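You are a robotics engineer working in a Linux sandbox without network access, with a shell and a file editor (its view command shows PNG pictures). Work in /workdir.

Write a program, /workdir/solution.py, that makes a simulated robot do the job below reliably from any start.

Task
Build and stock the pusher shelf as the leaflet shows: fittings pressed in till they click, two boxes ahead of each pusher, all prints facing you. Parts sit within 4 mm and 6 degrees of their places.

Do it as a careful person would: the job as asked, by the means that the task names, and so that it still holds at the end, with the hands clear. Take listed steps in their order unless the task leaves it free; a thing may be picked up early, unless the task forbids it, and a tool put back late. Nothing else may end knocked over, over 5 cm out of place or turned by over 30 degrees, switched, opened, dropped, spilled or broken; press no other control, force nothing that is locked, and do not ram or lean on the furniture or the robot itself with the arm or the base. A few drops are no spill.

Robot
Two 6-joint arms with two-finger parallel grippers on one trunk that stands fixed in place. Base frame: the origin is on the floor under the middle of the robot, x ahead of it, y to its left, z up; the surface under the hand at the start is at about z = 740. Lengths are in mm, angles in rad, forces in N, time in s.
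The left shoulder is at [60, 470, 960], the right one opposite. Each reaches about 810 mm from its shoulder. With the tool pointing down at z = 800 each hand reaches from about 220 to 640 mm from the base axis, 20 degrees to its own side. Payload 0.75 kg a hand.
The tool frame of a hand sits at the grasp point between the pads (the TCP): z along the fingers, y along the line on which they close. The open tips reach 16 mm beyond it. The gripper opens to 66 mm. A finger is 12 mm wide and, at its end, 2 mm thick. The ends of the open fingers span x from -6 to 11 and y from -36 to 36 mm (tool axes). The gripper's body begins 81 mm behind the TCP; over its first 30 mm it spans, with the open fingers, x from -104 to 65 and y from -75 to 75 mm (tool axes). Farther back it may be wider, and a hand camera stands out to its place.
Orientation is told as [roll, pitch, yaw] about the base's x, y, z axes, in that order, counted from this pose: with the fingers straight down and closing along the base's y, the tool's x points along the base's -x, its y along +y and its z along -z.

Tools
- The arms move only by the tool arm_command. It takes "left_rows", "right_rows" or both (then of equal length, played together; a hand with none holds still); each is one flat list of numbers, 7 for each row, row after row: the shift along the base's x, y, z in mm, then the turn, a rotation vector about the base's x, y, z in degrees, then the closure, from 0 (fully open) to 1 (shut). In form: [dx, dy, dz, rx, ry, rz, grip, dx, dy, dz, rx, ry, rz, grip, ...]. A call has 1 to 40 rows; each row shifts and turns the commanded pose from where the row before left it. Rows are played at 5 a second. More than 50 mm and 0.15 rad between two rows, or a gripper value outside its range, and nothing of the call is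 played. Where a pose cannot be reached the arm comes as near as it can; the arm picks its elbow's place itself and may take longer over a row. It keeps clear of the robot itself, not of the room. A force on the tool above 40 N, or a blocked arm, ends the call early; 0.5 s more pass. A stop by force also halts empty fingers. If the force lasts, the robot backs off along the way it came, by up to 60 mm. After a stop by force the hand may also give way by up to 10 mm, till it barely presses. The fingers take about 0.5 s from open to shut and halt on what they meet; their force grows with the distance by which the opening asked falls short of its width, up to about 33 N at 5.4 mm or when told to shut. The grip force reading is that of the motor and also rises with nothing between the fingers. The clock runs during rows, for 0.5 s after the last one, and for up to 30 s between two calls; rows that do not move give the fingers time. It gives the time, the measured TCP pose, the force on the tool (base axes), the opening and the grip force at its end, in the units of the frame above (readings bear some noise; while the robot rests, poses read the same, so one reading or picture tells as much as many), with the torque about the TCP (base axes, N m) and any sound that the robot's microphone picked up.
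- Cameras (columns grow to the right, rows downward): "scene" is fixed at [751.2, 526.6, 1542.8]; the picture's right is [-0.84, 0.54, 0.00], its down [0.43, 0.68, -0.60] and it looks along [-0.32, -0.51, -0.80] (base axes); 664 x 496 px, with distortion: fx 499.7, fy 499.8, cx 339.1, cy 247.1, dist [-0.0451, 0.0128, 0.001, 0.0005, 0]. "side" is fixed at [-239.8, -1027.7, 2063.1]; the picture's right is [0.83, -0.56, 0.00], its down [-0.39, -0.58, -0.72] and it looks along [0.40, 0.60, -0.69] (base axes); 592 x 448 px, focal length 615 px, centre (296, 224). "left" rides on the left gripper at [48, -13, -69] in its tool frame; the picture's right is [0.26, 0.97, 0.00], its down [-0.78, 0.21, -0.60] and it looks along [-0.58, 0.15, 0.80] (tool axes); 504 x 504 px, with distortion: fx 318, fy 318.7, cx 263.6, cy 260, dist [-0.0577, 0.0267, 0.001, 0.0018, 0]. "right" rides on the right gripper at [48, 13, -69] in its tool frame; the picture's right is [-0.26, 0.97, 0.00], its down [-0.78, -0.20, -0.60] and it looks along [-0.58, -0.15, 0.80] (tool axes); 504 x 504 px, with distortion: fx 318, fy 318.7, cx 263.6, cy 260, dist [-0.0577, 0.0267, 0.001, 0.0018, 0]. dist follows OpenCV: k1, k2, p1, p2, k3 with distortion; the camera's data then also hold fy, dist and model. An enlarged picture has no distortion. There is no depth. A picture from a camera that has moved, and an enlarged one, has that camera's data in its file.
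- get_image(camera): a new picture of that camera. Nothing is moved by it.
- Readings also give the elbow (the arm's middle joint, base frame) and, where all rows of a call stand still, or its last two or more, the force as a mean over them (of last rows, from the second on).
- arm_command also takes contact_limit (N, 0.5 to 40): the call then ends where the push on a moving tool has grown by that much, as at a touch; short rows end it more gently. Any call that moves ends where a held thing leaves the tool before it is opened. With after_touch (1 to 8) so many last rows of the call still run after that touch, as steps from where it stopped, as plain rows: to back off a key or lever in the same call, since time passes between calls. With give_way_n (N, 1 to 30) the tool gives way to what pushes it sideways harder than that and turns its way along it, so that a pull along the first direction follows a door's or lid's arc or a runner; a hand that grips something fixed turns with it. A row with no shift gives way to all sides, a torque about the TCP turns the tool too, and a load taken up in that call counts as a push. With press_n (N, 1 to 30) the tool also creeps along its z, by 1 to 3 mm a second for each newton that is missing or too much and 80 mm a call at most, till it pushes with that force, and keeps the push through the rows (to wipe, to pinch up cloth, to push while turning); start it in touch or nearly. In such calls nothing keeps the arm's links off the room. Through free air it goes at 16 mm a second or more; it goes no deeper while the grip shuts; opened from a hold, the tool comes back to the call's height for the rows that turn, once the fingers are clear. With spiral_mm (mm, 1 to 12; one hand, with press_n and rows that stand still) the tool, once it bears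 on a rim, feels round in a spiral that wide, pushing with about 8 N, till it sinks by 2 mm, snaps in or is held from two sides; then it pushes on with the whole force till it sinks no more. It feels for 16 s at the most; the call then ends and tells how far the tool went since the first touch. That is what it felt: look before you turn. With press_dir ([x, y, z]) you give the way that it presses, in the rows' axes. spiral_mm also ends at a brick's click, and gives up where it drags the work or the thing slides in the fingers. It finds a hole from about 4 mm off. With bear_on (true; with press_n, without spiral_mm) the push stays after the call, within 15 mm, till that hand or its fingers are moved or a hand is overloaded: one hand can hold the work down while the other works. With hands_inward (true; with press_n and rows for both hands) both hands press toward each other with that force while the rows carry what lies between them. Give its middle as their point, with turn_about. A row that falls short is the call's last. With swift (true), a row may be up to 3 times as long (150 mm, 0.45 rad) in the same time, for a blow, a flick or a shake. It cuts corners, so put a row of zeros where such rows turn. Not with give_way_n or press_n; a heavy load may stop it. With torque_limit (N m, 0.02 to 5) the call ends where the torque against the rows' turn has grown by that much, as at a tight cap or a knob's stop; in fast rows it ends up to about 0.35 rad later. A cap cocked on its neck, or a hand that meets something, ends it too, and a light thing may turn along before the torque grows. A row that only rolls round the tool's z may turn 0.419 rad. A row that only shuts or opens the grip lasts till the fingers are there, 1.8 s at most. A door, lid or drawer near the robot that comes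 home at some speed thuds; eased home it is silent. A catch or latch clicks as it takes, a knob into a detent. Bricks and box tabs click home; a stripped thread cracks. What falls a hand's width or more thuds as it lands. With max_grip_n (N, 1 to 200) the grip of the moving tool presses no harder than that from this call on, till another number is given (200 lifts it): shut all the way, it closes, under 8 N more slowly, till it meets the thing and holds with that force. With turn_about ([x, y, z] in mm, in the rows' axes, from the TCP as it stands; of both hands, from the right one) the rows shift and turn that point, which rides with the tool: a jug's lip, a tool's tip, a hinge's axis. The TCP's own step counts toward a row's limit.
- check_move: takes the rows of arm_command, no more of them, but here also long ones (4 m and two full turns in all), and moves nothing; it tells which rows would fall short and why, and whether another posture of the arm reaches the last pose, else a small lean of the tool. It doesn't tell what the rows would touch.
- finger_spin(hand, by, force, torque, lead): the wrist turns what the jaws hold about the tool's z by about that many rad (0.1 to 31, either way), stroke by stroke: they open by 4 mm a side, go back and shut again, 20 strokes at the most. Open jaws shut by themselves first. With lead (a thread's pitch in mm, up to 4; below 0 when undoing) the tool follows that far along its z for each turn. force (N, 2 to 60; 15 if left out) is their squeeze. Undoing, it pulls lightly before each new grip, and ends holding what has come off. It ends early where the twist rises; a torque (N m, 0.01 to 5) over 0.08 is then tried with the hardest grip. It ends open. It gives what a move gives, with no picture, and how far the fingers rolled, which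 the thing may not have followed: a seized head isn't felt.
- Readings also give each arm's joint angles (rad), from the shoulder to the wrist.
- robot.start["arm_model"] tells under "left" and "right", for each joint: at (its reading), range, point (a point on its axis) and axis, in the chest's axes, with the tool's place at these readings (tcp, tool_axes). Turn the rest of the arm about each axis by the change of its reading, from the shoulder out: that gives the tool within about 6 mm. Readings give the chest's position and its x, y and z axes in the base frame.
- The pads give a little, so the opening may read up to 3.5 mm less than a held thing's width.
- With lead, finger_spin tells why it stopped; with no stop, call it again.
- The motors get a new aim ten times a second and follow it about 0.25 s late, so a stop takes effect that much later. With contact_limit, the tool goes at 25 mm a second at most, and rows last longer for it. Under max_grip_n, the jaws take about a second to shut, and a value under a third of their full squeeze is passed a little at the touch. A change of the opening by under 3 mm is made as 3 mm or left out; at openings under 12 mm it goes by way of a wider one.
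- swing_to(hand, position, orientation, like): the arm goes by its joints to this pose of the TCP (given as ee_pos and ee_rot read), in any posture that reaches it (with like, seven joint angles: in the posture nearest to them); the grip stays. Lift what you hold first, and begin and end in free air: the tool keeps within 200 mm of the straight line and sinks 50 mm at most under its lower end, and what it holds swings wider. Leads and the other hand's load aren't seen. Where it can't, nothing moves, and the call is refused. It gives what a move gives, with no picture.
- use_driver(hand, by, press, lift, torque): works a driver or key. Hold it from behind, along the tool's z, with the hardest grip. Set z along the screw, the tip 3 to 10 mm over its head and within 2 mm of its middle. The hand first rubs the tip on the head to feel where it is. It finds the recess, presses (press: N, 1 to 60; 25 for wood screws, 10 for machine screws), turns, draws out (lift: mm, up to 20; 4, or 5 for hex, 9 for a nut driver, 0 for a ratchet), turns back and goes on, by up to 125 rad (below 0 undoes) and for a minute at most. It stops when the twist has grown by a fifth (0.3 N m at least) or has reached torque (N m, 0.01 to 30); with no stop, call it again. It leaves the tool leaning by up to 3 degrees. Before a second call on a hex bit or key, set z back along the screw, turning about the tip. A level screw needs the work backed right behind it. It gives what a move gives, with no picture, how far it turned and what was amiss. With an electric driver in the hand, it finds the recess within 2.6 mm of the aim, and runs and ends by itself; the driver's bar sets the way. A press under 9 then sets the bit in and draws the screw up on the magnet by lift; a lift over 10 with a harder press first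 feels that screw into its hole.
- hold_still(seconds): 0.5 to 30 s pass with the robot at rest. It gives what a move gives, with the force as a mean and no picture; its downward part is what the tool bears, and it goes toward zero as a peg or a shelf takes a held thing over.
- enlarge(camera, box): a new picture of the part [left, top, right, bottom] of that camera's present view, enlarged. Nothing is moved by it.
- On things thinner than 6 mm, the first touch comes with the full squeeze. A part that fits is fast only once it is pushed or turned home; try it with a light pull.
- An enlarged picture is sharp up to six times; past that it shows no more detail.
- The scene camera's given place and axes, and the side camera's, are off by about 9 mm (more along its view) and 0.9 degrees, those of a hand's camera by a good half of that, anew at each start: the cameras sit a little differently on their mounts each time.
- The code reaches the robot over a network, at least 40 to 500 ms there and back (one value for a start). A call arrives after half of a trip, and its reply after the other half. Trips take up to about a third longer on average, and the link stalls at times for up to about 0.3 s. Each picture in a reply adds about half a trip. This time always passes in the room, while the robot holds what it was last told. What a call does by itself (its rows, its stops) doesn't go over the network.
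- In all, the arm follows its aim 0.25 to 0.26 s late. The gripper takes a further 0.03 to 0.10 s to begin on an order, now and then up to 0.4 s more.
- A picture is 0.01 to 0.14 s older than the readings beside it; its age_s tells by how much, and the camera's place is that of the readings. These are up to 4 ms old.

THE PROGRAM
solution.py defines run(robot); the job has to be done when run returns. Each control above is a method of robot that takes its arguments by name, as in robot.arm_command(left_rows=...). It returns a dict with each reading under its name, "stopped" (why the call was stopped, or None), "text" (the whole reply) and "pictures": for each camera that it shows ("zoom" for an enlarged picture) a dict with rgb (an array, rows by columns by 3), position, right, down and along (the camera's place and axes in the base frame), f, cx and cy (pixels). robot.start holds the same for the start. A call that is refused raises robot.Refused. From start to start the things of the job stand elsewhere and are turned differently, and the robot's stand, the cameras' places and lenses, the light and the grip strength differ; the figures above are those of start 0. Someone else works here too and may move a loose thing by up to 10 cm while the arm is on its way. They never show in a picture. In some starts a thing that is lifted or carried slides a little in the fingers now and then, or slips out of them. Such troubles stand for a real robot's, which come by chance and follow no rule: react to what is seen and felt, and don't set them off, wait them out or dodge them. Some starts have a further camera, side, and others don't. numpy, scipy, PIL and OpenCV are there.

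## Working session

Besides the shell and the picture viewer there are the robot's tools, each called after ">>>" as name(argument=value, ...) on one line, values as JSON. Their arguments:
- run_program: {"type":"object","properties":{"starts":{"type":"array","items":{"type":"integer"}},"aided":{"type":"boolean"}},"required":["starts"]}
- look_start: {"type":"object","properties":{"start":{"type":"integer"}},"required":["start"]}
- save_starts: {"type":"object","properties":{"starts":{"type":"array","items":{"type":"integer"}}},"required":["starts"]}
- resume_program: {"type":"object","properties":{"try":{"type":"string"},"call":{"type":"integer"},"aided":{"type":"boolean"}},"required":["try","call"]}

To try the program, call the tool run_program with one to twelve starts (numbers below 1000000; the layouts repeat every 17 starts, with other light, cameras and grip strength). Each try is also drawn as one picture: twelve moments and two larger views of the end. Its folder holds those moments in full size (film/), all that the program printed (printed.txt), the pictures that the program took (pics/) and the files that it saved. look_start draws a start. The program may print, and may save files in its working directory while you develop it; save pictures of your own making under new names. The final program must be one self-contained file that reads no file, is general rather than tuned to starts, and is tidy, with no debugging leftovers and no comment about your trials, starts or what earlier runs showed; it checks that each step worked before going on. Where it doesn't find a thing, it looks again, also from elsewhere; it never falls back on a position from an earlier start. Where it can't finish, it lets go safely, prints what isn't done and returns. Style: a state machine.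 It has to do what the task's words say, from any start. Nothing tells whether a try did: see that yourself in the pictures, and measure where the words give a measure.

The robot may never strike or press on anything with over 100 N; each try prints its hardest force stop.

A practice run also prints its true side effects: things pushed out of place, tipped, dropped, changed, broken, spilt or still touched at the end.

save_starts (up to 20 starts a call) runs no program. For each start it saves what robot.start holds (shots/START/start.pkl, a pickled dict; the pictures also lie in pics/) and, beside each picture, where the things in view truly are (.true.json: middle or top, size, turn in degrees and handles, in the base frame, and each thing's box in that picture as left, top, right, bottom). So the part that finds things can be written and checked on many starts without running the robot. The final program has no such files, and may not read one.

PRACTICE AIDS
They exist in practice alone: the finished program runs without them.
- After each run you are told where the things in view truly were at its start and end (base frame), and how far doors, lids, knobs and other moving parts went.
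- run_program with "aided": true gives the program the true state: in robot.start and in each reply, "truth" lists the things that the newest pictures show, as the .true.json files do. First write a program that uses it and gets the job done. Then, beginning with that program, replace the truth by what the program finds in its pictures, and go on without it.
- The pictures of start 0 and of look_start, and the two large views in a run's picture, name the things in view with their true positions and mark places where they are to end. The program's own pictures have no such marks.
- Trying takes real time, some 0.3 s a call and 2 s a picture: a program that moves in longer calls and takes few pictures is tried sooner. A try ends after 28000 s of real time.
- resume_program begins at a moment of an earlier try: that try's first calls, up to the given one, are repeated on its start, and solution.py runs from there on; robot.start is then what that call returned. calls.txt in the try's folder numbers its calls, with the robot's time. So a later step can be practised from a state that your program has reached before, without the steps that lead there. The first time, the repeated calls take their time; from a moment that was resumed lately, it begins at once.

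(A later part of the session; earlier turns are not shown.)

```bash
cd /workdir && cat src/a_geometry.py src/b_shapes.py
```

```text
"""Builds and stocks the pusher shelf.

The hand cameras are first calibrated on the fingers and the joints on the shelf deck.  All things are
kept as sets of blocks, which serve to find them in pictures and to keep the arms clear of them.  The
right arm builds; the left arm brings what lies on its side and watches each part go in.  The steps are
the states of the class Job, at the end of the file.

Lengths are in mm and angles in rad.  A pose is a 4 x 4 matrix; most functions take stacks of them.
In a thing's own frame X runs to its right, Y to its back and Z up from its underside.
"""
import copy
import itertools
from collections import Counter, namedtuple

import cv2
import numpy as np
from scipy.ndimage import gaussian_filter1d
from scipy.optimize import least_squares
from scipy.spatial.transform import Rotation

DEG = np.pi / 180
X, Y, Z = 0, 1, 2
TABLE = 740.0


class Trouble(Exception):
    """A step did not work out as planned."""


# ---------------------------------------------------------------------------------------------- geometry

def shift(x=0.0, y=0.0, z=0.0):
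    pose = np.zeros(np.broadcast(x, y, z).shape + (4, 4)) + np.eye(4)
    pose[..., X, 3], pose[..., Y, 3], pose[..., Z, 3] = x, y, z
    return pose


def turn(axis, angle):
    pose = np.zeros(np.shape(angle) + (4, 4)) + np.eye(4)
    i, j = (axis + 1) % 3, (axis + 2) % 3
    pose[..., i, i] = pose[..., j, j] = np.cos(angle)
    pose[..., j, i], pose[..., i, j] = np.sin(angle), -np.sin(angle)
    return pose


def make_pose(rotation, position):
    pose = shift(*np.moveaxis(np.asarray(position, float), -1, 0))
    pose[..., :3, :3] = rotation
    return pose


def on_table(x, y, yaw):
    return shift(x, y, TABLE) @ turn(Z, yaw)


def yaw_of(pose):
    return np.arctan2(pose[..., Y, X], pose[..., X, X])


def wrap(angle):
    return (angle + np.pi) % (2 * np.pi) - np.pi


def invert(pose):
    rotation = np.swapaxes(pose[..., :3, :3], -1, -2)
    return make_pose(rotation, -(rotation @ pose[..., :3, 3:])[..., 0])


def apply(pose, points):
    """Points, given in a frame, as seen from outside it: one pose and many points, or the reverse."""
    points = np.asarray(points, float)
    if pose.ndim == 2:
        return points @ pose[:3, :3].T + pose[:3, 3]
    return (pose[..., :3, :3] @ points[..., None])[..., 0] + pose[..., :3, 3]


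def twist(motion):
    """The pose for a shift and a rotation vector."""
    motion = np.array(motion, float)
    return make_pose(Rotation.from_rotvec(motion[..., 3:]).as_matrix(), motion[..., :3])


def difference(start, end):
    """The shift and the rotation vector, in outer axes, that lead from one pose to another."""
    rotation = end[..., :3, :3] @ np.swapaxes(start[..., :3, :3], -1, -2)
    return np.concatenate([end[..., :3, 3] - start[..., :3, 3], Rotation.from_matrix(rotation).as_rotvec()], -1)


def between(start, end, count):
    """Poses on the straight way from start to end, both included."""
    steps = np.linspace(0, 1, count + 1)[:, None] * difference(start, end)
    return make_pose(Rotation.from_rotvec(steps[:, 3:]).as_matrix() @ start[:3, :3], start[:3, 3] + steps[:, :3])


def norm(vectors):
    return np.linalg.norm(vectors, axis=-1)


def unit(vectors):
    return vectors / np.maximum(norm(vectors)[..., None], 1e-9)


# -------------------------------------------------------------------------------------------- kinematics

SIGN = {"left": 1.0, "right": -1.0}
SHOULDER = {"left": np.array([60.0, 470.0, 960.0]), "right": np.array([60.0, -470.0, 960.0])}
UPPER_ARM, ELBOW_OFFSET, FOREARM, HAND_LENGTH = 300.0, 59.55, 300.0, 199.7
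JOINT_LOW = np.array([-2.0, -1.7, 0.58, -2.9, 0.25, -2.93])
JOINT_HIGH = np.array([2.6, 1.15, 2.95, 2.9, 2.08, 2.93])
TOOL_DOWN = turn(Y, np.pi)
TIP = np.array([3.4, 0.0, 16.0])
FULL_OPENING = 66.0


def link_poses(side, joints):
    """Poses of the upper arm, the forearm, the wrist and the tool."""
    q, mirror = np.moveaxis(joints, -1, 0), -SIGN[side]
    upper = shift(*SHOULDER[side]) @ turn(Z, mirror * q[0]) @ turn(Y, q[1])
    fore = upper @ shift(ELBOW_OFFSET, 0, UPPER_ARM) @ turn(Y, q[2])
    wrist = fore @ shift(z=FOREARM) @ turn(Z, mirror * q[3]) @ turn(Y, q[4])
    return upper, fore, wrist, wrist @ turn(Z, mirror * q[5]) @ shift(z=HAND_LENGTH)


def tool_pose(side, joints):
    return link_poses(side, joints)[3]


def solve_joints(side, tool):
    """Joint angles for a tool pose, elbow up; an arm that is too short comes out stretched."""
    mirror = -SIGN[side]
    wrist = tool[..., :3, 3] - tool[..., :3, Z] * HAND_LENGTH - SHOULDER[side]
    upper, slant = np.hypot(UPPER_ARM, ELBOW_OFFSET), np.arctan2(ELBOW_OFFSET, UPPER_ARM)
    bend = np.arccos(np.clip((norm(wrist) ** 2 - upper ** 2 - FOREARM ** 2) / (2 * upper * FOREARM), -1, 1))
    waist = np.arctan2(wrist[..., Y], wrist[..., X])
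    lift = (np.arctan2(norm(wrist[..., :2]), wrist[..., Z]) - slant
            - np.arctan2(FOREARM * np.sin(bend), upper + FOREARM * np.cos(bend)))
    rest = turn(Y, -lift - bend - slant) @ turn(Z, -waist) @ tool
    return np.stack([mirror * waist, lift, bend + slant, mirror * np.arctan2(rest[..., Y, Z], rest[..., X, Z]),
                     np.arccos(np.clip(rest[..., Z, Z], -1, 1)),
                     mirror * np.arctan2(rest[..., Z, Y], -rest[..., Z, X])], -1)


def joint_room(joints):
    """How far the joint nearest to an end of its working range is from it; below zero when beyond."""
    return np.minimum(joints - JOINT_LOW, JOINT_HIGH - joints).min(-1)


def raised(side, tool, height):
    """A tool pose lifted, and drawn toward the shoulder as far as the arm's length demands."""
    wrist = apply(tool, (0, 0, -HAND_LENGTH)) + (0, 0, height) - SHOULDER[side]
    excess = np.maximum(norm(wrist[..., :2]) - np.sqrt(590.0 ** 2 - wrist[..., Z] ** 2), 0)
    return shift(*np.moveaxis(-excess[..., None] * unit(wrist[..., :2]), -1, 0), height) @ tool


def jacobian(side, joints, point):
    """How each joint shifts a point of the tool frame and turns the tool."""
    poses = tool_pose(side, joints + np.vstack([np.zeros(6), 1e-5 * np.eye(6)])) @ shift(*point)
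    return difference(poses[0], poses[1:]).T / 1e-5


# ------------------------------------------------------------------------------------------------ blocks

class Blocks:
    """Rectangular blocks: the poses of their middles, their half sizes and their looks."""

    def __init__(self, poses, halves, looks):
        self.poses, self.halves, self.looks = poses, halves, looks

    def __add__(self, other):
        return Blocks(np.concatenate([self.poses, other.poses], -3), np.concatenate([self.halves, other.halves]),
                      np.concatenate([self.looks, other.looks]))

    def __getitem__(self, chosen):
        return Blocks(self.poses[..., chosen, :, :], self.halves[chosen], self.looks[chosen])

    def at(self, pose):
        return Blocks(pose[..., None, :, :] @ self.poses, self.halves, self.looks)

    def grown(self, margin):
        return Blocks(self.poses, self.halves + margin, self.looks)

    def corners(self):
        signs = np.array(list(itertools.product((-1, 1), repeat=3)))
        return apply(self.poses[:, None], signs * self.halves[:, None])

    def gap(self, others, limit):
        """For each pose in the stack, the least distance to the other blocks (at most the limit)."""
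        stack = self.poses.shape[:-3]
        mine = self.poses.reshape((int(np.prod(stack)),) + self.poses.shape[-3:])
        reach, span = (abs(poses[..., :3, :3]) @ halves[..., None] for poses, halves in
                       ((mine, self.halves), (others.poses, others.halves)))
        near = True
        for axis in (X, Y, Z):
            near = near & (abs(mine[..., axis, 3:] - others.poses[:, axis, 3]) < reach[..., axis, :] + span[:, axis, 0] + limit)
        case, i, j = np.nonzero(near)
        relative = invert(mine[case, i]) @ others.poses[j]
        axes = np.swapaxes(relative[:, :3, :3], 1, 2)
        crossed = np.cross(np.eye(3)[:, None], axes[:, None]).reshape(-1, 9, 3)
        tests = np.concatenate([np.broadcast_to(np.eye(3), axes.shape), axes, unit(crossed)], 1)
        apart = (abs(tests @ relative[:, :3, 3:]) - abs(tests) @ self.halves[i, :, None]
                 - abs(tests @ relative[:, :3, :3]) @ others.halves[j, :, None])[..., 0]
        gaps = np.full(len(mine), float(limit))
        np.minimum.at(gaps, case, np.where(norm(tests) > 0.5, apart, -np.inf).max(1))
        return gaps.reshape(stack)

    def trace(self, eye, rays):
        """For each ray from the eye, the distance to the first opaque block and the colour seen."""
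        rotations = self.poses[:, :3, :3]
        origins = ((eye - self.poses[:, :3, 3])[:, None] @ rotations)
        slopes = 1 / (rays @ rotations + 1e-12)
        middle, half = -origins * slopes, self.halves[:, None] * abs(slopes)
        entries = middle - half
        depths = entries.max(-1)
        depths[(depths > (middle + half).min(-1)) | (depths < 0)] = 1e5
        opacity = self.looks[:, 3:]
        block, ray = np.where(opacity == 1, depths, 2e5).argmin(0), np.arange(len(rays))
        face = entries[block, ray].argmax(-1)
        normals = -rotations[block, :, face] * np.sign(slopes[block, ray, face])[:, None]
        colours = self.looks[block, :3] * (0.68 + normals @ [0.02, 0.01, 0.32])[:, None]
        for clear in np.flatnonzero(opacity < 1):
            colours += (depths[clear] < depths[block, ray])[:, None] * opacity[clear] * (self.looks[clear, :3] - colours)
        return depths[block, ray], colours


def blocks(look, *extents):
    """Blocks of one look (red, green and blue beside the table's grey, and opacity) from x, y and z ranges."""
    ranges = np.array(extents, float).reshape(-1, 3, 2)
    return Blocks(make_pose(np.eye(3), ranges.mean(-1)), np.diff(ranges)[..., 0] / 2, np.tile(look, (len(ranges), 1)))


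def join(parts):
    return sum(parts, NOTHING)


BLACK, GREY, WHITE = (0.31, 0.29, 0.27, 1), (1.1, 1.08, 1.08, 1), (1.4, 1.38, 1.36, 1)
CLEAR, CREAM, WOOD, YELLOW = (0.62, 0.74, 0.73, 0.3), (1.27, 1.2, 1.12, 1), (1.32, 1.07, 0.77, 1), (1.5, 1.3, 0.3, 1)
BOX_LOOKS = {"teal": (0.5, 1.03, 1.01, 1), "purple": (0.9, 0.63, 1.11, 1), "orange": (1.5, 0.92, 0.5, 1)}
NOTHING = blocks(BLACK)
TABLE_TOP = blocks((0.93, 0.93, 0.93, 1), (0, 2000, -2000, 2000, TABLE - 100, TABLE))


# ------------------------------------------------------------------------------------------------- robot

FINGER = join([blocks(BLACK, (-1.4 - 0.36 * end, 8.2 + 0.28 * end, y, y + 2, -end / np.cos(slant), -start / np.cos(slant)))
               .at(shift(y=-y, z=TIP[Z]) @ turn(X, slant))
               for start, end in ((0, 10), (10, 26), (26, 48)) for y, slant in ((0, 4 * DEG), (-2, 25 * DEG))])
FINGER += blocks(BLACK, (-23, 30, 4, 25, -80, -32))
HAND = blocks(BLACK, (-24, 34, -75, 75, -112, -79), (42, 74, -40, 40, -100, -55), (-108, -20, -32, 32, -150, -95),
              (-36, 50, -48, 48, -215, -100))
LIMBS = (blocks(BLACK, (-35, 80, -35, 35, 0, 335)), blocks(BLACK, (-32, 32, -40, 40, -35, 320)))


def fingers(opening):
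    """Both fingers in the tool frame."""
    finger = FINGER.at(shift(y=max(opening, 0) / 2))
    return finger + finger.at(np.diag([1.0, -1.0, 1.0, 1.0]))


def arm_blocks(side, joints, opening):
    upper, fore, _, tool = link_poses(side, joints)
    return (fingers(opening) + HAND).at(tool) + LIMBS[0].at(upper) + LIMBS[1].at(fore)


# ------------------------------------------------------------------------------------------------ things

TRACK_X, DIVIDER_X = (-70.2, -14.1, 42.0), (-98.2, -42.1, 14.0, 70.0)
DECK_TOP, POCKET_FLOOR, POCKET_Y = 16.0, 11.0, 8.1


def deck_blocks():
    edges = sorted([x + side * 15.65 for x in TRACK_X for side in (-1, 1)]
                   + [x + side * 7.55 for x in DIVIDER_X for side in (-1, 1)] + [-114, 114])
    ribs = [(left, right, -62.8, 79, 11, 16) for left, right in zip(edges[::2], edges[1::2])]
    return blocks(BLACK, *ribs, (-114, 114, -88.5, 88.5, 0, 5), (-114, 114, -66.9, 88.5, 5, 11),
                  (-114, 114, 79, 88.5, 11, 16), (-114, 114, -66.9, -62.8, 11, 16),
                  (-105, 77, -78.8, -71.5, 5, 16), (-114, 114, -88.5, -82.6, 5, 16), (-114, -105, -82.6, -66.9, 5, 16),
                  (77, 90.5, -82.6, -66.9, 5, 16), (105.5, 114, -82.6, -66.9, 5, 16),
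                  (90.5, 105.5, -82.6, -79.8, 5, 16), (90.5, 105.5, -69.2, -66.9, 5, 16))


class Shape:
    """What a kind of thing looks like, what room it takes and how it can lie on the table."""

    def __init__(self, parts, hue, tips=(), hull=None):
        self.parts, self.hue, self.hull = parts, hue, hull or parts
        self.rests = [self.grounded(tip) for tip in (np.eye(4), *tips)]
        axes, signs = np.eye(3), np.array(list(itertools.product((-1, 1), repeat=2)))
        self.length = axes[parts.halves[0].argmax()]
        across = np.array([a * axes[(k + 1) % 3] + b * axes[(k + 2) % 3] for k in range(3) for a, b in signs])
        along = np.repeat(axes, 4, 0)
        self.ends = [apply(parts.poses[:, None], (across + side * along) * parts.halves[:, None]).reshape(-1, 3)
                     for side in (-1, 1)]

    def grounded(self, tip):
        """The shape tipped, with its middle over the origin and its lowest point on the table."""
        corners = self.hull.at(tip).corners().reshape(-1, 3)
        middle = (corners.min(0) + corners.max(0)) / 2 * (not np.allclose(tip, np.eye(4)))
        return shift(-middle[X], -middle[Y], -corners[:, Z].min()) @ tip

    def pieces(self, length):
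        """The edges of the blocks, cut into pieces of about this length."""
        start, end = self.ends
        counts = np.round(norm(end - start) / length + 0.1).astype(int)
        edge = np.repeat(np.arange(len(counts)), counts)
        index = np.arange(len(edge)) - (np.cumsum(counts) - counts)[edge]
        step = (end - start)[edge] / counts[edge, None]
        return start[edge] + index[:, None] * step, start[edge] + (index[:, None] + 1) * step


def tipped(axis, *angles):
    return [turn(axis, angle * DEG) for angle in angles]


SHAPES = {
    "deck": Shape(deck_blocks(), "dark", hull=blocks(BLACK, (-114, 114, -88.5, 88.5, 0, DECK_TOP))),
    "slab": Shape(blocks(BLACK, (-114, 114, -88.5, 88.5, 0, DECK_TOP)), "dark"),
    "leaflet": Shape(blocks(WHITE, (-210, 210, 0, 2, 0, 305)).at(turn(X, -32 * DEG)), "pale"),
    "stand": Shape(blocks(WOOD, (-130, 130, -35, 35, 0, 15)), "wood"),
    "track": Shape(blocks(GREY, (-15, 15, -70, 70, 0, 9), (-15, 15, 62, 70, 9, 21))
                   + blocks(WHITE, (-13, 13, -67, -63.5, 9, 61.5), (-13, 13, -63.5, -43.5, 9, 13.5),
                            (-6, 6, -58, -48, 13.5, 26))
                   + blocks(CREAM, (-4, 4, -43.5, 62, 9, 9.4)), "pale", tipped(Y, 90, -90)),
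    "divider": Shape(blocks(WHITE, (-7, 7, -70, 70, 0, 5)) + blocks(CLEAR, (-1.2, 1.2, -70, 70, 5, 44)), "pale",
                     tipped(Y, 98.4)),
    "fence": Shape(blocks(CLEAR, (-90, 90, -2, 2, 0, 55)), "pale", tipped(X, 90)),
    "strip": Shape(blocks(WHITE, (-90, 90, -1.5, 1.5, 0, 36)), "pale", tipped(X, 90, -90)),
    "flag": Shape(blocks(GREY, (-7, 7, -5, 5, 0, 26)) + blocks(YELLOW, (-19.5, 19.5, -1, 1, 26, 86)), "yellow",
                  tipped(X, 93.5, -93.5)),
    **{hue: Shape(blocks(look, (-24, 24, -14, 14, 0, 82)), hue, tipped(X, 90, -90) + tipped(Y, 90, -90))
       for hue, look in BOX_LOOKS.items()},
}


class Thing:
    """A thing on the table, in a hand or in its place on the deck."""

    def __init__(self, kind, pose):
        self.kind, self.shape, self.pose = kind, SHAPES[kind], pose
        self.moves = 0

    @property
    def parts(self):
        return self.shape.parts.at(self.pose)

    @property
    def hull(self):
        return self.shape.hull.at(self.pose)

    @property
    def middle(self):
        return self.hull.corners().mean((0, 1))

    def outline(self, view, scene):
        """The pieces of its edges that the view shows, and the step in colour to expect across each."""
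        eye = view.pose[:3, 3]
        distance = norm(self.middle - eye)
        start, end = self.shape.pieces(np.clip(12 * distance / view.focal[0], 3, 14))
        first, last = apply(self.pose, start) - eye, apply(self.pose, end) - eye
        middle = (first + last) / 2
        shown = view.shows(first + eye) & view.shows(last + eye) & (norm(np.cross(unit(first), unit(last))) * view.focal[0] > 2)
        if not shown.any():
            return start[shown], end[shown], start[shown]
        aside, middle = 0.35 * unit(np.cross(last, first))[shown], middle[shown]
        offsets = scene.poses[:, :3, 3] - eye
        in_the_way = norm(np.cross(offsets[:, None], unit(middle))).min(1) < norm(scene.halves) + 1
        depths, colours = scene[in_the_way].trace(eye, unit(np.concatenate([middle - aside, middle + aside])))
        depths, colours = depths.reshape(2, -1), colours.reshape(2, -1, 3)
        step = (colours[1] - colours[0]) / colours.mean((0, 2))[:, None]
        seen = (depths.min(0) > norm(middle) - 2.5) & ((norm(step) > 0.005) | (abs(depths[1] - depths[0]) > 3))
        return start[shown][seen], end[shown][seen], step[seen]


# -------------------------------------------------------------------------------------------------- grips

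Grip = namedtuple("Grip", "pose width opening merit")
DOWN = (0, 0, -1)


def pinches(across, width, tips, toward=DOWN, play=16, merit=0.0, flush=False):
    """Grips that close along an axis of a thing, with the fingertips at these places, at several leans.

    In a flush grip it is the lower corner of the tips that keeps its depth as the tool leans.
    """
    poses, merits = [], []
    for (*tip, worth), lean, flip in itertools.product(tips, np.arange(-45, 46, 7.5) * DEG, (1, -1)):
        closing = flip * np.eye(3)[across]
        place = np.array(tip) - flush * 4.8 * abs(np.sin(lean)) * np.array(toward)
        poses.append(make_pose(np.column_stack([np.cross(closing, toward), closing, toward]), place)
                     @ turn(Y, lean) @ shift(*-TIP))
        merits.append(merit + worth - flush * 4 * abs(lean))
    return Grip(np.array(poses), width, min(width + play, FULL_OPENING), np.array(merits))


def from_both_faces(across, width, face, depth, tips, **options):
    """Flush grips for a thing that lies on either of two opposite faces."""
    return [pinches(across, width, [np.array(tip) + side * depth * np.eye(4)[face] for tip in tips],
                    tuple(side * np.eye(3)[face]), flush=True, **options) for side in (1, -1)]


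def along_x(z, *places):
    return [(x, 0, z, -abs(x) / 14) for x in places]


def along_y(z, *places):
    return [(0, y, z, -abs(y) / 14) for y in places]


GRIPS = {
    "deck": [pinches(across, width, [(x, y, 11.8, -np.hypot(x, y) / 12) for x in xs for y in ys], play=11, flush=True)
             for across, width, xs, ys in ((X, 41, TRACK_X, (-40, -20, 0, 25, 50)), (X, 36.5, [95.8], (-20, 5, 30)),
                                           (X, 8.2, [-109.9], (-20, 5, 30)), (Y, 25.7, TRACK_X, [-75.6]), (Y, 9.5, TRACK_X, [83.8]))],
    "track": [pinches(X, 30, along_y(3, -15, 0, 15, 30), flush=True), pinches(Y, 3.5, [(0, -65.2, 47, 0)], merit=-8),
              *from_both_faces(Y, 3.5, X, 0, [(0, -65.2, 40, -8)])],
    "divider": [pinches(X, 2.4, along_y(30, -50, -25, -12, 0, 12, 25, 50)),
                *from_both_faces(Z, 44, X, 7.5, along_y(22, -50, -35, 0, 35, 50))],
    "fence": [pinches(Y, 4, along_x(41, -80, -56, 0, 56, 80)),
              *from_both_faces(Z, 55, Y, 2.5, along_x(27.5, -65, -40, 0, 40, 65))],
    "strip": [pinches(Y, 3, along_x(27, -75, -50, -25, 0, 25, 50, 75), play=13),
              *from_both_faces(Z, 36, Y, 2, along_x(18, -65, -40, 0, 40, 65))],
    "flag": [pinches(Y, 10, [(0, 0, 15, 0)], flush=True), pinches(Y, 2, [(0, 0, 70, 0)], merit=-4),
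             *from_both_faces(X, 14, Y, 3, [(0, 0, 8, 0)])],
    **dict.fromkeys(BOX_LOOKS, [pinches(Y, 28, [(0, 0, 65, 0)], flush=True), pinches(X, 48, [(0, 0, 60, 0)], merit=-2),
                                *from_both_faces(X, 48, Y, 2, [(0, 0, z, -2) for z in (18, 41, 64)]),
                                *from_both_faces(Y, 28, X, -4, [(0, 0, z, -2) for z in (18, 41, 64)])]),
}


# -------------------------------------------------------------------------------------------- the leaflet

Step = namedtuple("Step", "stage name kind seat")
LANES = ("left", "middle", "right")
STEPS = [
    *(Step(1, f"{lane} track", "track", shift(x, POCKET_Y, POCKET_FLOOR)) for lane, x in zip(LANES, TRACK_X)),
    *(Step(2, f"divider {n}", "divider", shift(x, POCKET_Y, POCKET_FLOOR)) for n, x in enumerate(DIVIDER_X, 1)),
    Step(3, "fence", "fence", shift(-14, -69.2, 5)),
    *(Step(4 + 2 * lane + row, f"{('first', 'second')[row]} {hue} box", hue, shift(TRACK_X[lane], -53.2, 20.2))
      for lane, hue in enumerate(BOX_LOOKS) for row in (0, 1)),
    Step(10, "price strip", "strip", shift(-14, -80.7, 5.5)),
    Step(11, "flag", "flag", shift(98, -74.5, 6.5)),
]
IN_STAND = {"fence": shift(-30, 20, 4), "strip": shift(-30, -20, 6), "flag": shift(112, 0, 4)}
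REVERSIBLE, CLICKING = ("divider",), ("track", "divider", "fence")


def way_in(step):
    """The part's poses on the deck, from where it waits to where it is let go."""
    if step.kind in BOX_LOOKS:
        second = step.name.startswith("second")
        return np.array([shift(step.seat[X, 3], y, z) for y, z in
                         ((-92 if second else -84, 66), (-50, 66), (-50, 39 if second else 21))])
    rise = {"track": 24, "strip": 60, "flag": 30}.get(step.kind, 52)
    lean = turn(X, 13 * DEG * (step.kind == "strip"))
    return np.array([shift(z=z) @ step.seat @ lean for z in (rise, DECK_TOP + 3 - step.seat[Z, 3], 0)])
```

```bash
cd /workdir && cat src/g_job.py
```

```text
# --------------------------------------------------------------------------------------------------- job

class Job:
    """The state machine.  Each state is a method that does one step, checks it and gives the next state."""

    TROUBLES = 25

    def __init__(self, robot):
        self.link = Link(robot)
        self.arms = {side: Arm(self.link, side) for side in SIGN}
        self.world = World(self.arms)
        self.eyes = Eyes(self.link, self.world)
        self.builder, self.helper = self.arms[BUILDER], self.arms[HELPER]
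        self.todo = list(STEPS)
        self.views, self.unread = [], []
        self.plan = None
        self.troubles = 0

    def run(self, state=None):
        state = state or self.calibrate
        while state:
            try:
                state = state()
            except Trouble as trouble:
                print(f"Trouble: {trouble}")
                self.troubles += 1
                state = None

    # -- moving about

    def move(self, arm, joints):
        """Takes an arm along a free route; the other arm makes room if it has nothing to hold."""
        other = self.arms[OTHER[arm.side]]
        crowded = arm.blocks(joints).gap(other.blocks(), 40) < 40
        route = None if crowded and not other.load else self.world.route(arm, joints)
        if route is None and not other.load:
            self.send_home(other)
            route = self.world.route(arm, joints)
        if route is None:
            raise Trouble(f"the {arm.side} arm has no free way")
        arm.follow(route)

    def send_home(self, arm):
        if abs(arm.joints - HOME[arm.side]).max() > 0.1:
            route = self.world.route(arm, HOME[arm.side])
            if route is None:
                raise Trouble(f"the {arm.side} arm has no free way home")
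            arm.follow(route)

    def hover(self, arm, tool, heights=(70, 95, 120, 150)):
        """Brings the tool to the least height above a pose at which all is clear, with the other arm out of the way."""
        other = self.arms[OTHER[arm.side]]
        if not other.load and arm.blocks(solve_joints(arm.side, tool)).gap(other.blocks(), 60) < 60:
            self.send_home(other)
        options = [solve_joints(arm.side, raised(arm.side, tool, height)) for height in heights]
        gaps = arm.blocks(np.array(options)).gap(self.world.obstacles(), 12)
        self.move(arm, options[gaps.argmax()])

    def tour(self, arm, viewpoints):
        """Views from each of these viewpoints that the arm can take."""
        views = []
        arm.open_to(FULL_OPENING)
        for x, y, *angles in viewpoints:
            joints = self.world.viewpoint(arm, (x, y, TABLE), *angles)
            if joints is not None:
                self.move(arm, joints)
                views.append(self.eyes.look(arm))
        self.send_home(arm)
        return views

    def tour_both(self, viewpoints):
        return [view for side, sign in SIGN.items() if not self.arms[side].load
                for view in self.tour(self.arms[side], np.array(viewpoints) * [1, sign, sign, 1, 1, sign])]

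    def missing(self, *kinds):
        """How many things of each kind are needed but not known."""
        needed = Counter(step.kind for step in self.todo if not kinds or step.kind in kinds)
        return needed - Counter(thing.kind for thing in self.world.things if thing not in self.world.seats)

    # -- states: getting to know the table

    def calibrate(self):
        for arm in self.arms.values():
            arm.rise(max(1040 - arm.tool[Z, 3], 1))
        for arm in self.arms.values():
            arm.follow([HOME[arm.side]])
        for arm in self.arms.values():
            arm.follow([solve_joints(arm.side, shift(560, 220 * SIGN[arm.side], 1050) @ turn(Y, -45 * DEG) @ TOOL_DOWN)])
            widths = {}
            for opening in (40, 16):
                arm.open_to(opening)
                widths[self.eyes.look(arm)] = arm.width
            if share(calibrate_mount(arm, widths)) < 0.4:
                raise Trouble(f"the {arm.side} camera does not show the fingers clearly")
        return self.survey

    def survey(self):
        world, eyes = self.world, self.eyes
        views = self.tour_both(DECK_VIEWS + TABLE_VIEWS)
        central = [view for view in views if view.shows(np.array([[540.0, 0.0, TABLE]]))[0]]
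        sightings = {view: pose for view in central for pose in Chart([view], (330, -300), (800, 320)).search("slab", np.eye(4), 1)}
        if len(sightings) < 4:
            raise Trouble("the deck is not to be seen")
        world.deck = calibrate_on_deck(self.arms, sightings)
        world.things = [world.deck]
        eyes.recalibrate(views, (5, 3, 3))
        eyes.find(views, {"stand": 1, **self.missing(*BOX_LOOKS)}, TABLE_REGION)
        eyes.recalibrate(views, (8, 5, 3, 3))
        world.stand = next((thing for thing in world.things if thing.kind == "stand"), None)
        if world.stand is None:
            raise Trouble("the stand is not to be seen")
        eyes.find_stand_parts(views)
        eyes.find(views, self.missing(), TABLE_REGION)
        corners = join([thing.hull for thing in world.things]).corners()[..., :2]
        world.bounds = np.array([corners.min((0, 1)) - [0, 15], corners.max((0, 1))])
        eyes.find_leaflet(views)
        self.unread = [box for box in world.loose if box.kind in BOX_LOOKS and read_prints(views, box, world.things) < 0.5]
        return self.choose

    # -- states: bringing a part

    def choose(self):
        world = self.world
        if not self.todo:
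            return self.park
        steps = [step for step in self.todo if step.stage == self.todo[0].stage]
        things = [thing for thing in world.loose if thing.kind == steps[0].kind]
        if not things:
            raise Trouble(f"no {steps[0].kind} is known")
        if world.deck_is_placed:
            self.plan = world.plan_part(steps, things)
        else:
            self.plan = world.plan_deck([step for step in self.todo if step.kind == "track"])
        if not self.plan:
            raise Trouble(f"there is no way to go on with the {steps[0].name}")
        return self.reach

    def reach(self):
        """Brings the fingers to their grip on the thing, looking twice on the way down."""
        thing, (side, grip, _) = self.plan.thing, self.plan.legs[0]
        arm = self.arms[side]

        def goal(height=0.0):
            return shift(z=height) @ (levelled(thing.pose @ grip.pose) if grip.width else thing.pose @ grip.pose)

        arm.open_to(max(grip.opening, 45))
        self.hover(arm, goal())
        self.eyes.confirm([self.eyes.look(arm)], thing, afresh=True)
        arm.open_to(grip.opening)
        arm.go_straight(goal(22))
        if grip.width:
            self.eyes.confirm([self.eyes.look(arm)], thing)
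        arm.home_in(goal(20), tolerance=1.5, tries=2)
        arm.go_straight(goal(1.5), 8.0, tries=1)
        if norm(arm.home_in(goal(), tolerance=1.0, tries=3)) > 4:
            raise Trouble(f"the {side} hand does not get down to the {thing.kind}")
        return self.slide_deck if thing is self.world.deck else self.pick if grip.width else self.drag

    def pick(self):
        side, grip, _ = self.plan.legs[0]
        self.arms[side].take(self.plan.thing, grip)
        self.arms[side].rise(45)
        return self.next_leg()

    def next_leg(self):
        return self.hand_over if len(self.plan.legs) > 1 else self.insert if self.plan.step else self.set_down

    def drag(self):
        """Draws a flat thing along the table under the fingertips."""
        thing, (side, _, poses) = self.plan.thing, self.plan.legs[0]
        arm = self.arms[side]
        arm.mark_slack()
        arm.push(6)
        arm.go_straight(poses[-1] @ invert(poses[0]) @ arm.tool, 10.0, tries=1)
        arm.ease()
        arm.rise(70)
        thing.pose, thing.moves = poses[-1], thing.moves + 1
        return self.search

    def slide_deck(self):
        """Slides and turns the deck in short moves, making up for how far it trails behind the fingers."""
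        deck, (side, grip, poses) = self.world.deck, self.plan.legs[0]
        arm = self.arms[side]
        arm.open_to(0)
        if not grip.width - 4 < arm.width < grip.width + 4:
            raise Trouble(f"the {side} hand has missed the deck")
        arm.mark_slack()
        for pose in (*poses[2:-1:2], *[poses[-1]] * 4):
            if norm(difference(deck.pose, pose) * [1, 1, 0, 0, 0, 150]) < 6:
                continue
            lead = invert(deck.pose) @ arm.tool @ shift(*TIP) @ invert(grip.pose @ shift(*TIP))
            tips = apply(invert(deck.pose) @ arm.tool, TIP)
            if abs(yaw_of(lead)) > 28 * DEG or norm(tips - apply(grip.pose, TIP)) > 20:
                break
            before = arm.tool
            arm.go_straight(pose @ shift(*tips[:2]) @ turn(Z, yaw_of(lead)) @ shift(*-apply(grip.pose, TIP)[:2]) @ grip.pose, 10.0, tries=1)
            moved = arm.tool @ invert(before) @ deck.pose
            self.world.set_local_poses({deck: on_table(*moved[:2, 3], yaw_of(moved))})
            views = [self.eyes.look(arm)]
            freedoms = {**self.eyes.landmarks(views, deck), deck: ON_TABLE * [1.5, 1.5, 0, 0, 0, 3]}
            if self.eyes.measure(views, freedoms, (40, *FAR))[deck] < FOUND:
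                break
        arm.ease()
        arm.let_go(grip.opening - grip.width)
        arm.rise(75)
        deck.moves += 1
        self.eyes.confirm([self.eyes.look(arm)], deck, afresh=True)
        return self.choose

    def hand_over(self):
        thing, (giving, taking, *rest) = self.plan.thing, self.plan.legs
        giver, taker = self.arms[giving.side], self.arms[taking.side]

        def goal(distance):
            return thing.pose @ taking.grip.pose @ shift(z=-distance)

        self.move(giver, solve_joints(giver.side, giving.target @ giving.grip.pose))
        taker.open_to(taking.grip.opening)
        self.move(taker, solve_joints(taker.side, goal(65)))
        self.eyes.confirm([self.eyes.look(taker), self.eyes.look(giver)], thing, afresh=True)
        taker.go_straight(goal(22))
        taker.home_in(goal(22), tolerance=1.5, tries=2)
        taker.go_straight(goal(0), 10.0, tries=1)
        taker.home_in(goal(0), tolerance=1.2, tries=2)
        taker.take(thing, taking.grip)
        giver.let_go(16)
        giver.go_straight(giver.tool @ shift(z=-giving.grip.opening - 25), tries=1)
        self.plan = self.plan._replace(legs=[taking, *rest])
        return self.next_leg()

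    def set_down(self):
        thing, (side, _, target) = self.plan.thing, self.plan.legs[0]
        arm = self.arms[side]

        def goal(height):
            return shift(z=height) @ target @ invert(arm.load.pose)

        self.hover(arm, goal(0), (40, 70, 100))
        self.eyes.confirm([self.eyes.look(arm)], thing, afresh=True)
        arm.go_straight(goal(12))
        arm.home_in(goal(10), tolerance=1.5, tries=2)
        arm.go_straight(goal(0), 6.0, tries=1)
        arm.home_in(goal(-0.5), tolerance=1.0, tries=1)
        arm.let_go(12)
        thing.pose, thing.moves = on_table(*thing.pose[:2, 3], 0) @ shift(*-target[:2, 3], -TABLE) @ target, thing.moves + 1
        arm.rise(75)
        self.eyes.confirm([self.eyes.look(arm)], thing, afresh=True)
        return self.choose

    # -- states: building a part in

    def post_helper(self, thing, poses):
        """Puts the helper's camera where it sees the foot of a thing that is about to take these poses."""
        world = self.world
        corners = thing.shape.hull[:1].at(poses[-1]).corners()[0]
        points = corners[corners[:, Z].argsort()[:4]] + [0, 0, 14]
        tools = poses[[0, -1]] @ invert(thing.pose) @ self.builder.tool
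        builder = join([arm_blocks(BUILDER, joints, self.builder.width) for joints in solve_joints(BUILDER, tools)])
        self.helper.open_to(FULL_OPENING)
        joints = world.viewpoint(self.helper, points.mean(0), *OUTLOOKS.get(thing.kind, (-60, 35, 300)), points=points, also=builder)
        if joints is None:
            raise Trouble(f"the place of the {thing.kind} cannot be watched")
        self.move(self.helper, joints)

    def sight(self, thing, afresh=False):
        """Measures a thing against the deck with both cameras; gives its pose in the deck's frame."""
        views = [self.eyes.look(self.builder), self.eyes.look(self.helper, (thing.middle + thing.pose[:3, 3]) / 2)]
        if afresh:
            self.eyes.measure(views, self.eyes.landmarks(views, self.world.deck), FAR)
            self.eyes.catch(views, thing)
        self.eyes.confirm(views, self.world.deck)
        return invert(self.world.deck.pose) @ thing.pose

    def line_up(self, thing, pose, tolerance):
        """Brings the held thing to a pose over the deck, by sight."""
        arm = self.builder
        for _ in range(4):
            goal = self.world.deck.pose @ pose @ invert(arm.load.pose)
            gap = difference(arm.tool, goal)
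            if norm(gap[:3]) > 6 or norm(gap[3:5]) > 0.8 * DEG:
                arm.go_straight(shift(z=2) @ goal, 10.0, tries=1)
            arm.home_in(goal, arm.load.pose[:3, 3], 0.7 * tolerance)
            error = difference(self.sight(thing), pose)
            if abs(error * [1, 1, 0.5, 40, 40, 70]).max() < tolerance:
                break

    def insert(self):
        thing, step, arm = self.plan.thing, self.plan.step, self.builder
        high, low, home = ways = way_in(step) @ invert(step.seat) @ self.plan.legs[0].target
        self.move(arm, solve_joints(BUILDER, self.world.deck.pose @ high @ invert(arm.load.pose)))
        self.post_helper(thing, self.world.deck.pose @ ways)
        self.sight(thing, afresh=True)
        if thing.kind in BOX_LOOKS:
            self.line_up(thing, high, 1.5)
            return self.stock
        for attempt in range(6):
            self.line_up(thing, low, 0.6)
            clicks, point = self.link.clicks, arm.load.pose[:3, 3]
            arm.mark_slack()
            arm.go_straight(shift(z=home[Z, 3] - low[Z, 3] + 2 * (thing.kind == "track")) @ arm.tool, 3.0, tries=1)
            if attempt >= 3:
                arm.send([np.zeros(6)], press_n=10, spiral_mm=4, press_dir=[0, 0, -1])
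            else:
                arm.press(28 if thing.kind in ("divider", "fence") else 5 if thing.kind == "track" else 10, point)
            arm.ease()
            depth = thing.shape.hull[:1].at(self.sight(thing)).corners()[0, ::2, Z].max() - step.seat[Z, 3]
            if self.link.clicks > clicks or depth < {"track": 4, "strip": 2.5, "flag": 2.5}.get(thing.kind, 0):
                arm.let_go(7)
                self.world.seat(thing, self.plan.legs[0].target)
                arm.rise(60)
                return self.step_done if self.link.clicks > clicks or thing.kind not in CLICKING else self.press_home
            arm.rise(low[Z, 3] - home[Z, 3] + 3)
        raise Trouble(f"the {step.name} does not go in")

    def stock(self):
        """Pushes the pusher back with the box, and lowers the box behind the fence."""
        thing, arm, world = self.plan.thing, self.builder, self.world
        _, back, down = way_in(self.plan.step)
        ahead = [box for box in world.seats if box.kind == thing.kind]
        arm.go_straight(world.deck.pose @ back @ invert(arm.load.pose), 6.0, tries=1)
        for box in ahead:
            world.seat(box, shift(y=28) @ self.plan.step.seat)
        self.line_up(thing, back, 1.5)
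        arm.mark_slack()
        arm.go_straight(world.deck.pose @ down @ invert(arm.load.pose), 6.0, tries=1)
        if (invert(world.deck.pose) @ thing.pose)[Z, 3] > down[Z, 3] + 9:
            raise Trouble(f"the {self.plan.step.name} does not go down")
        arm.let_go(8)
        world.seat(thing, self.plan.step.seat)
        arm.rise(45)
        return self.press_home if ahead else self.step_done

    def press_home(self):
        """Presses a track till it clicks, or a box till it stands on its track, with the shut fingertips."""
        thing, arm = self.plan.thing, self.builder
        point = (0, 0, 10) if thing.kind == "track" else (0, 0, 82)
        grip = self.world.touch(BUILDER, thing, point)
        if grip.merit < UNFIT / 2:
            raise Trouble(f"the {thing.kind} cannot be reached to press it")
        arm.open_to(0)
        self.move(arm, solve_joints(BUILDER, raised(BUILDER, thing.pose @ grip.pose, 60 if thing.kind == "track" else 35)))
        arm.go_straight(shift(z=22) @ thing.pose @ grip.pose, 10.0)
        arm.home_in(shift(z=20) @ thing.pose @ grip.pose, tolerance=1.5, tries=2)
        clicks = self.link.clicks
        arm.mark_slack()
        arm.go_straight(thing.pose @ grip.pose, 5.0, tries=1)
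        arm.press(30 if thing.kind == "track" else 6)
        arm.ease()
        arm.rise(60)
        if thing.kind == "track" and self.link.clicks == clicks:
            raise Trouble(f"the {self.plan.step.name} does not click")
        return self.step_done

    def step_done(self):
        self.todo.remove(self.plan.step)
        print(f"The {self.plan.step.name} is in.")
        return self.choose

    def search(self):
        raise Trouble("search")

    def park(self):
        for arm in self.arms.values():
            self.send_home(arm)
        return None


OUTLOOKS = {"fence": (-65, 28, 300), "strip": (-55, 28, 300), "flag": (-50, 28, 330)}


def run(robot):
    Job(robot).run()
```

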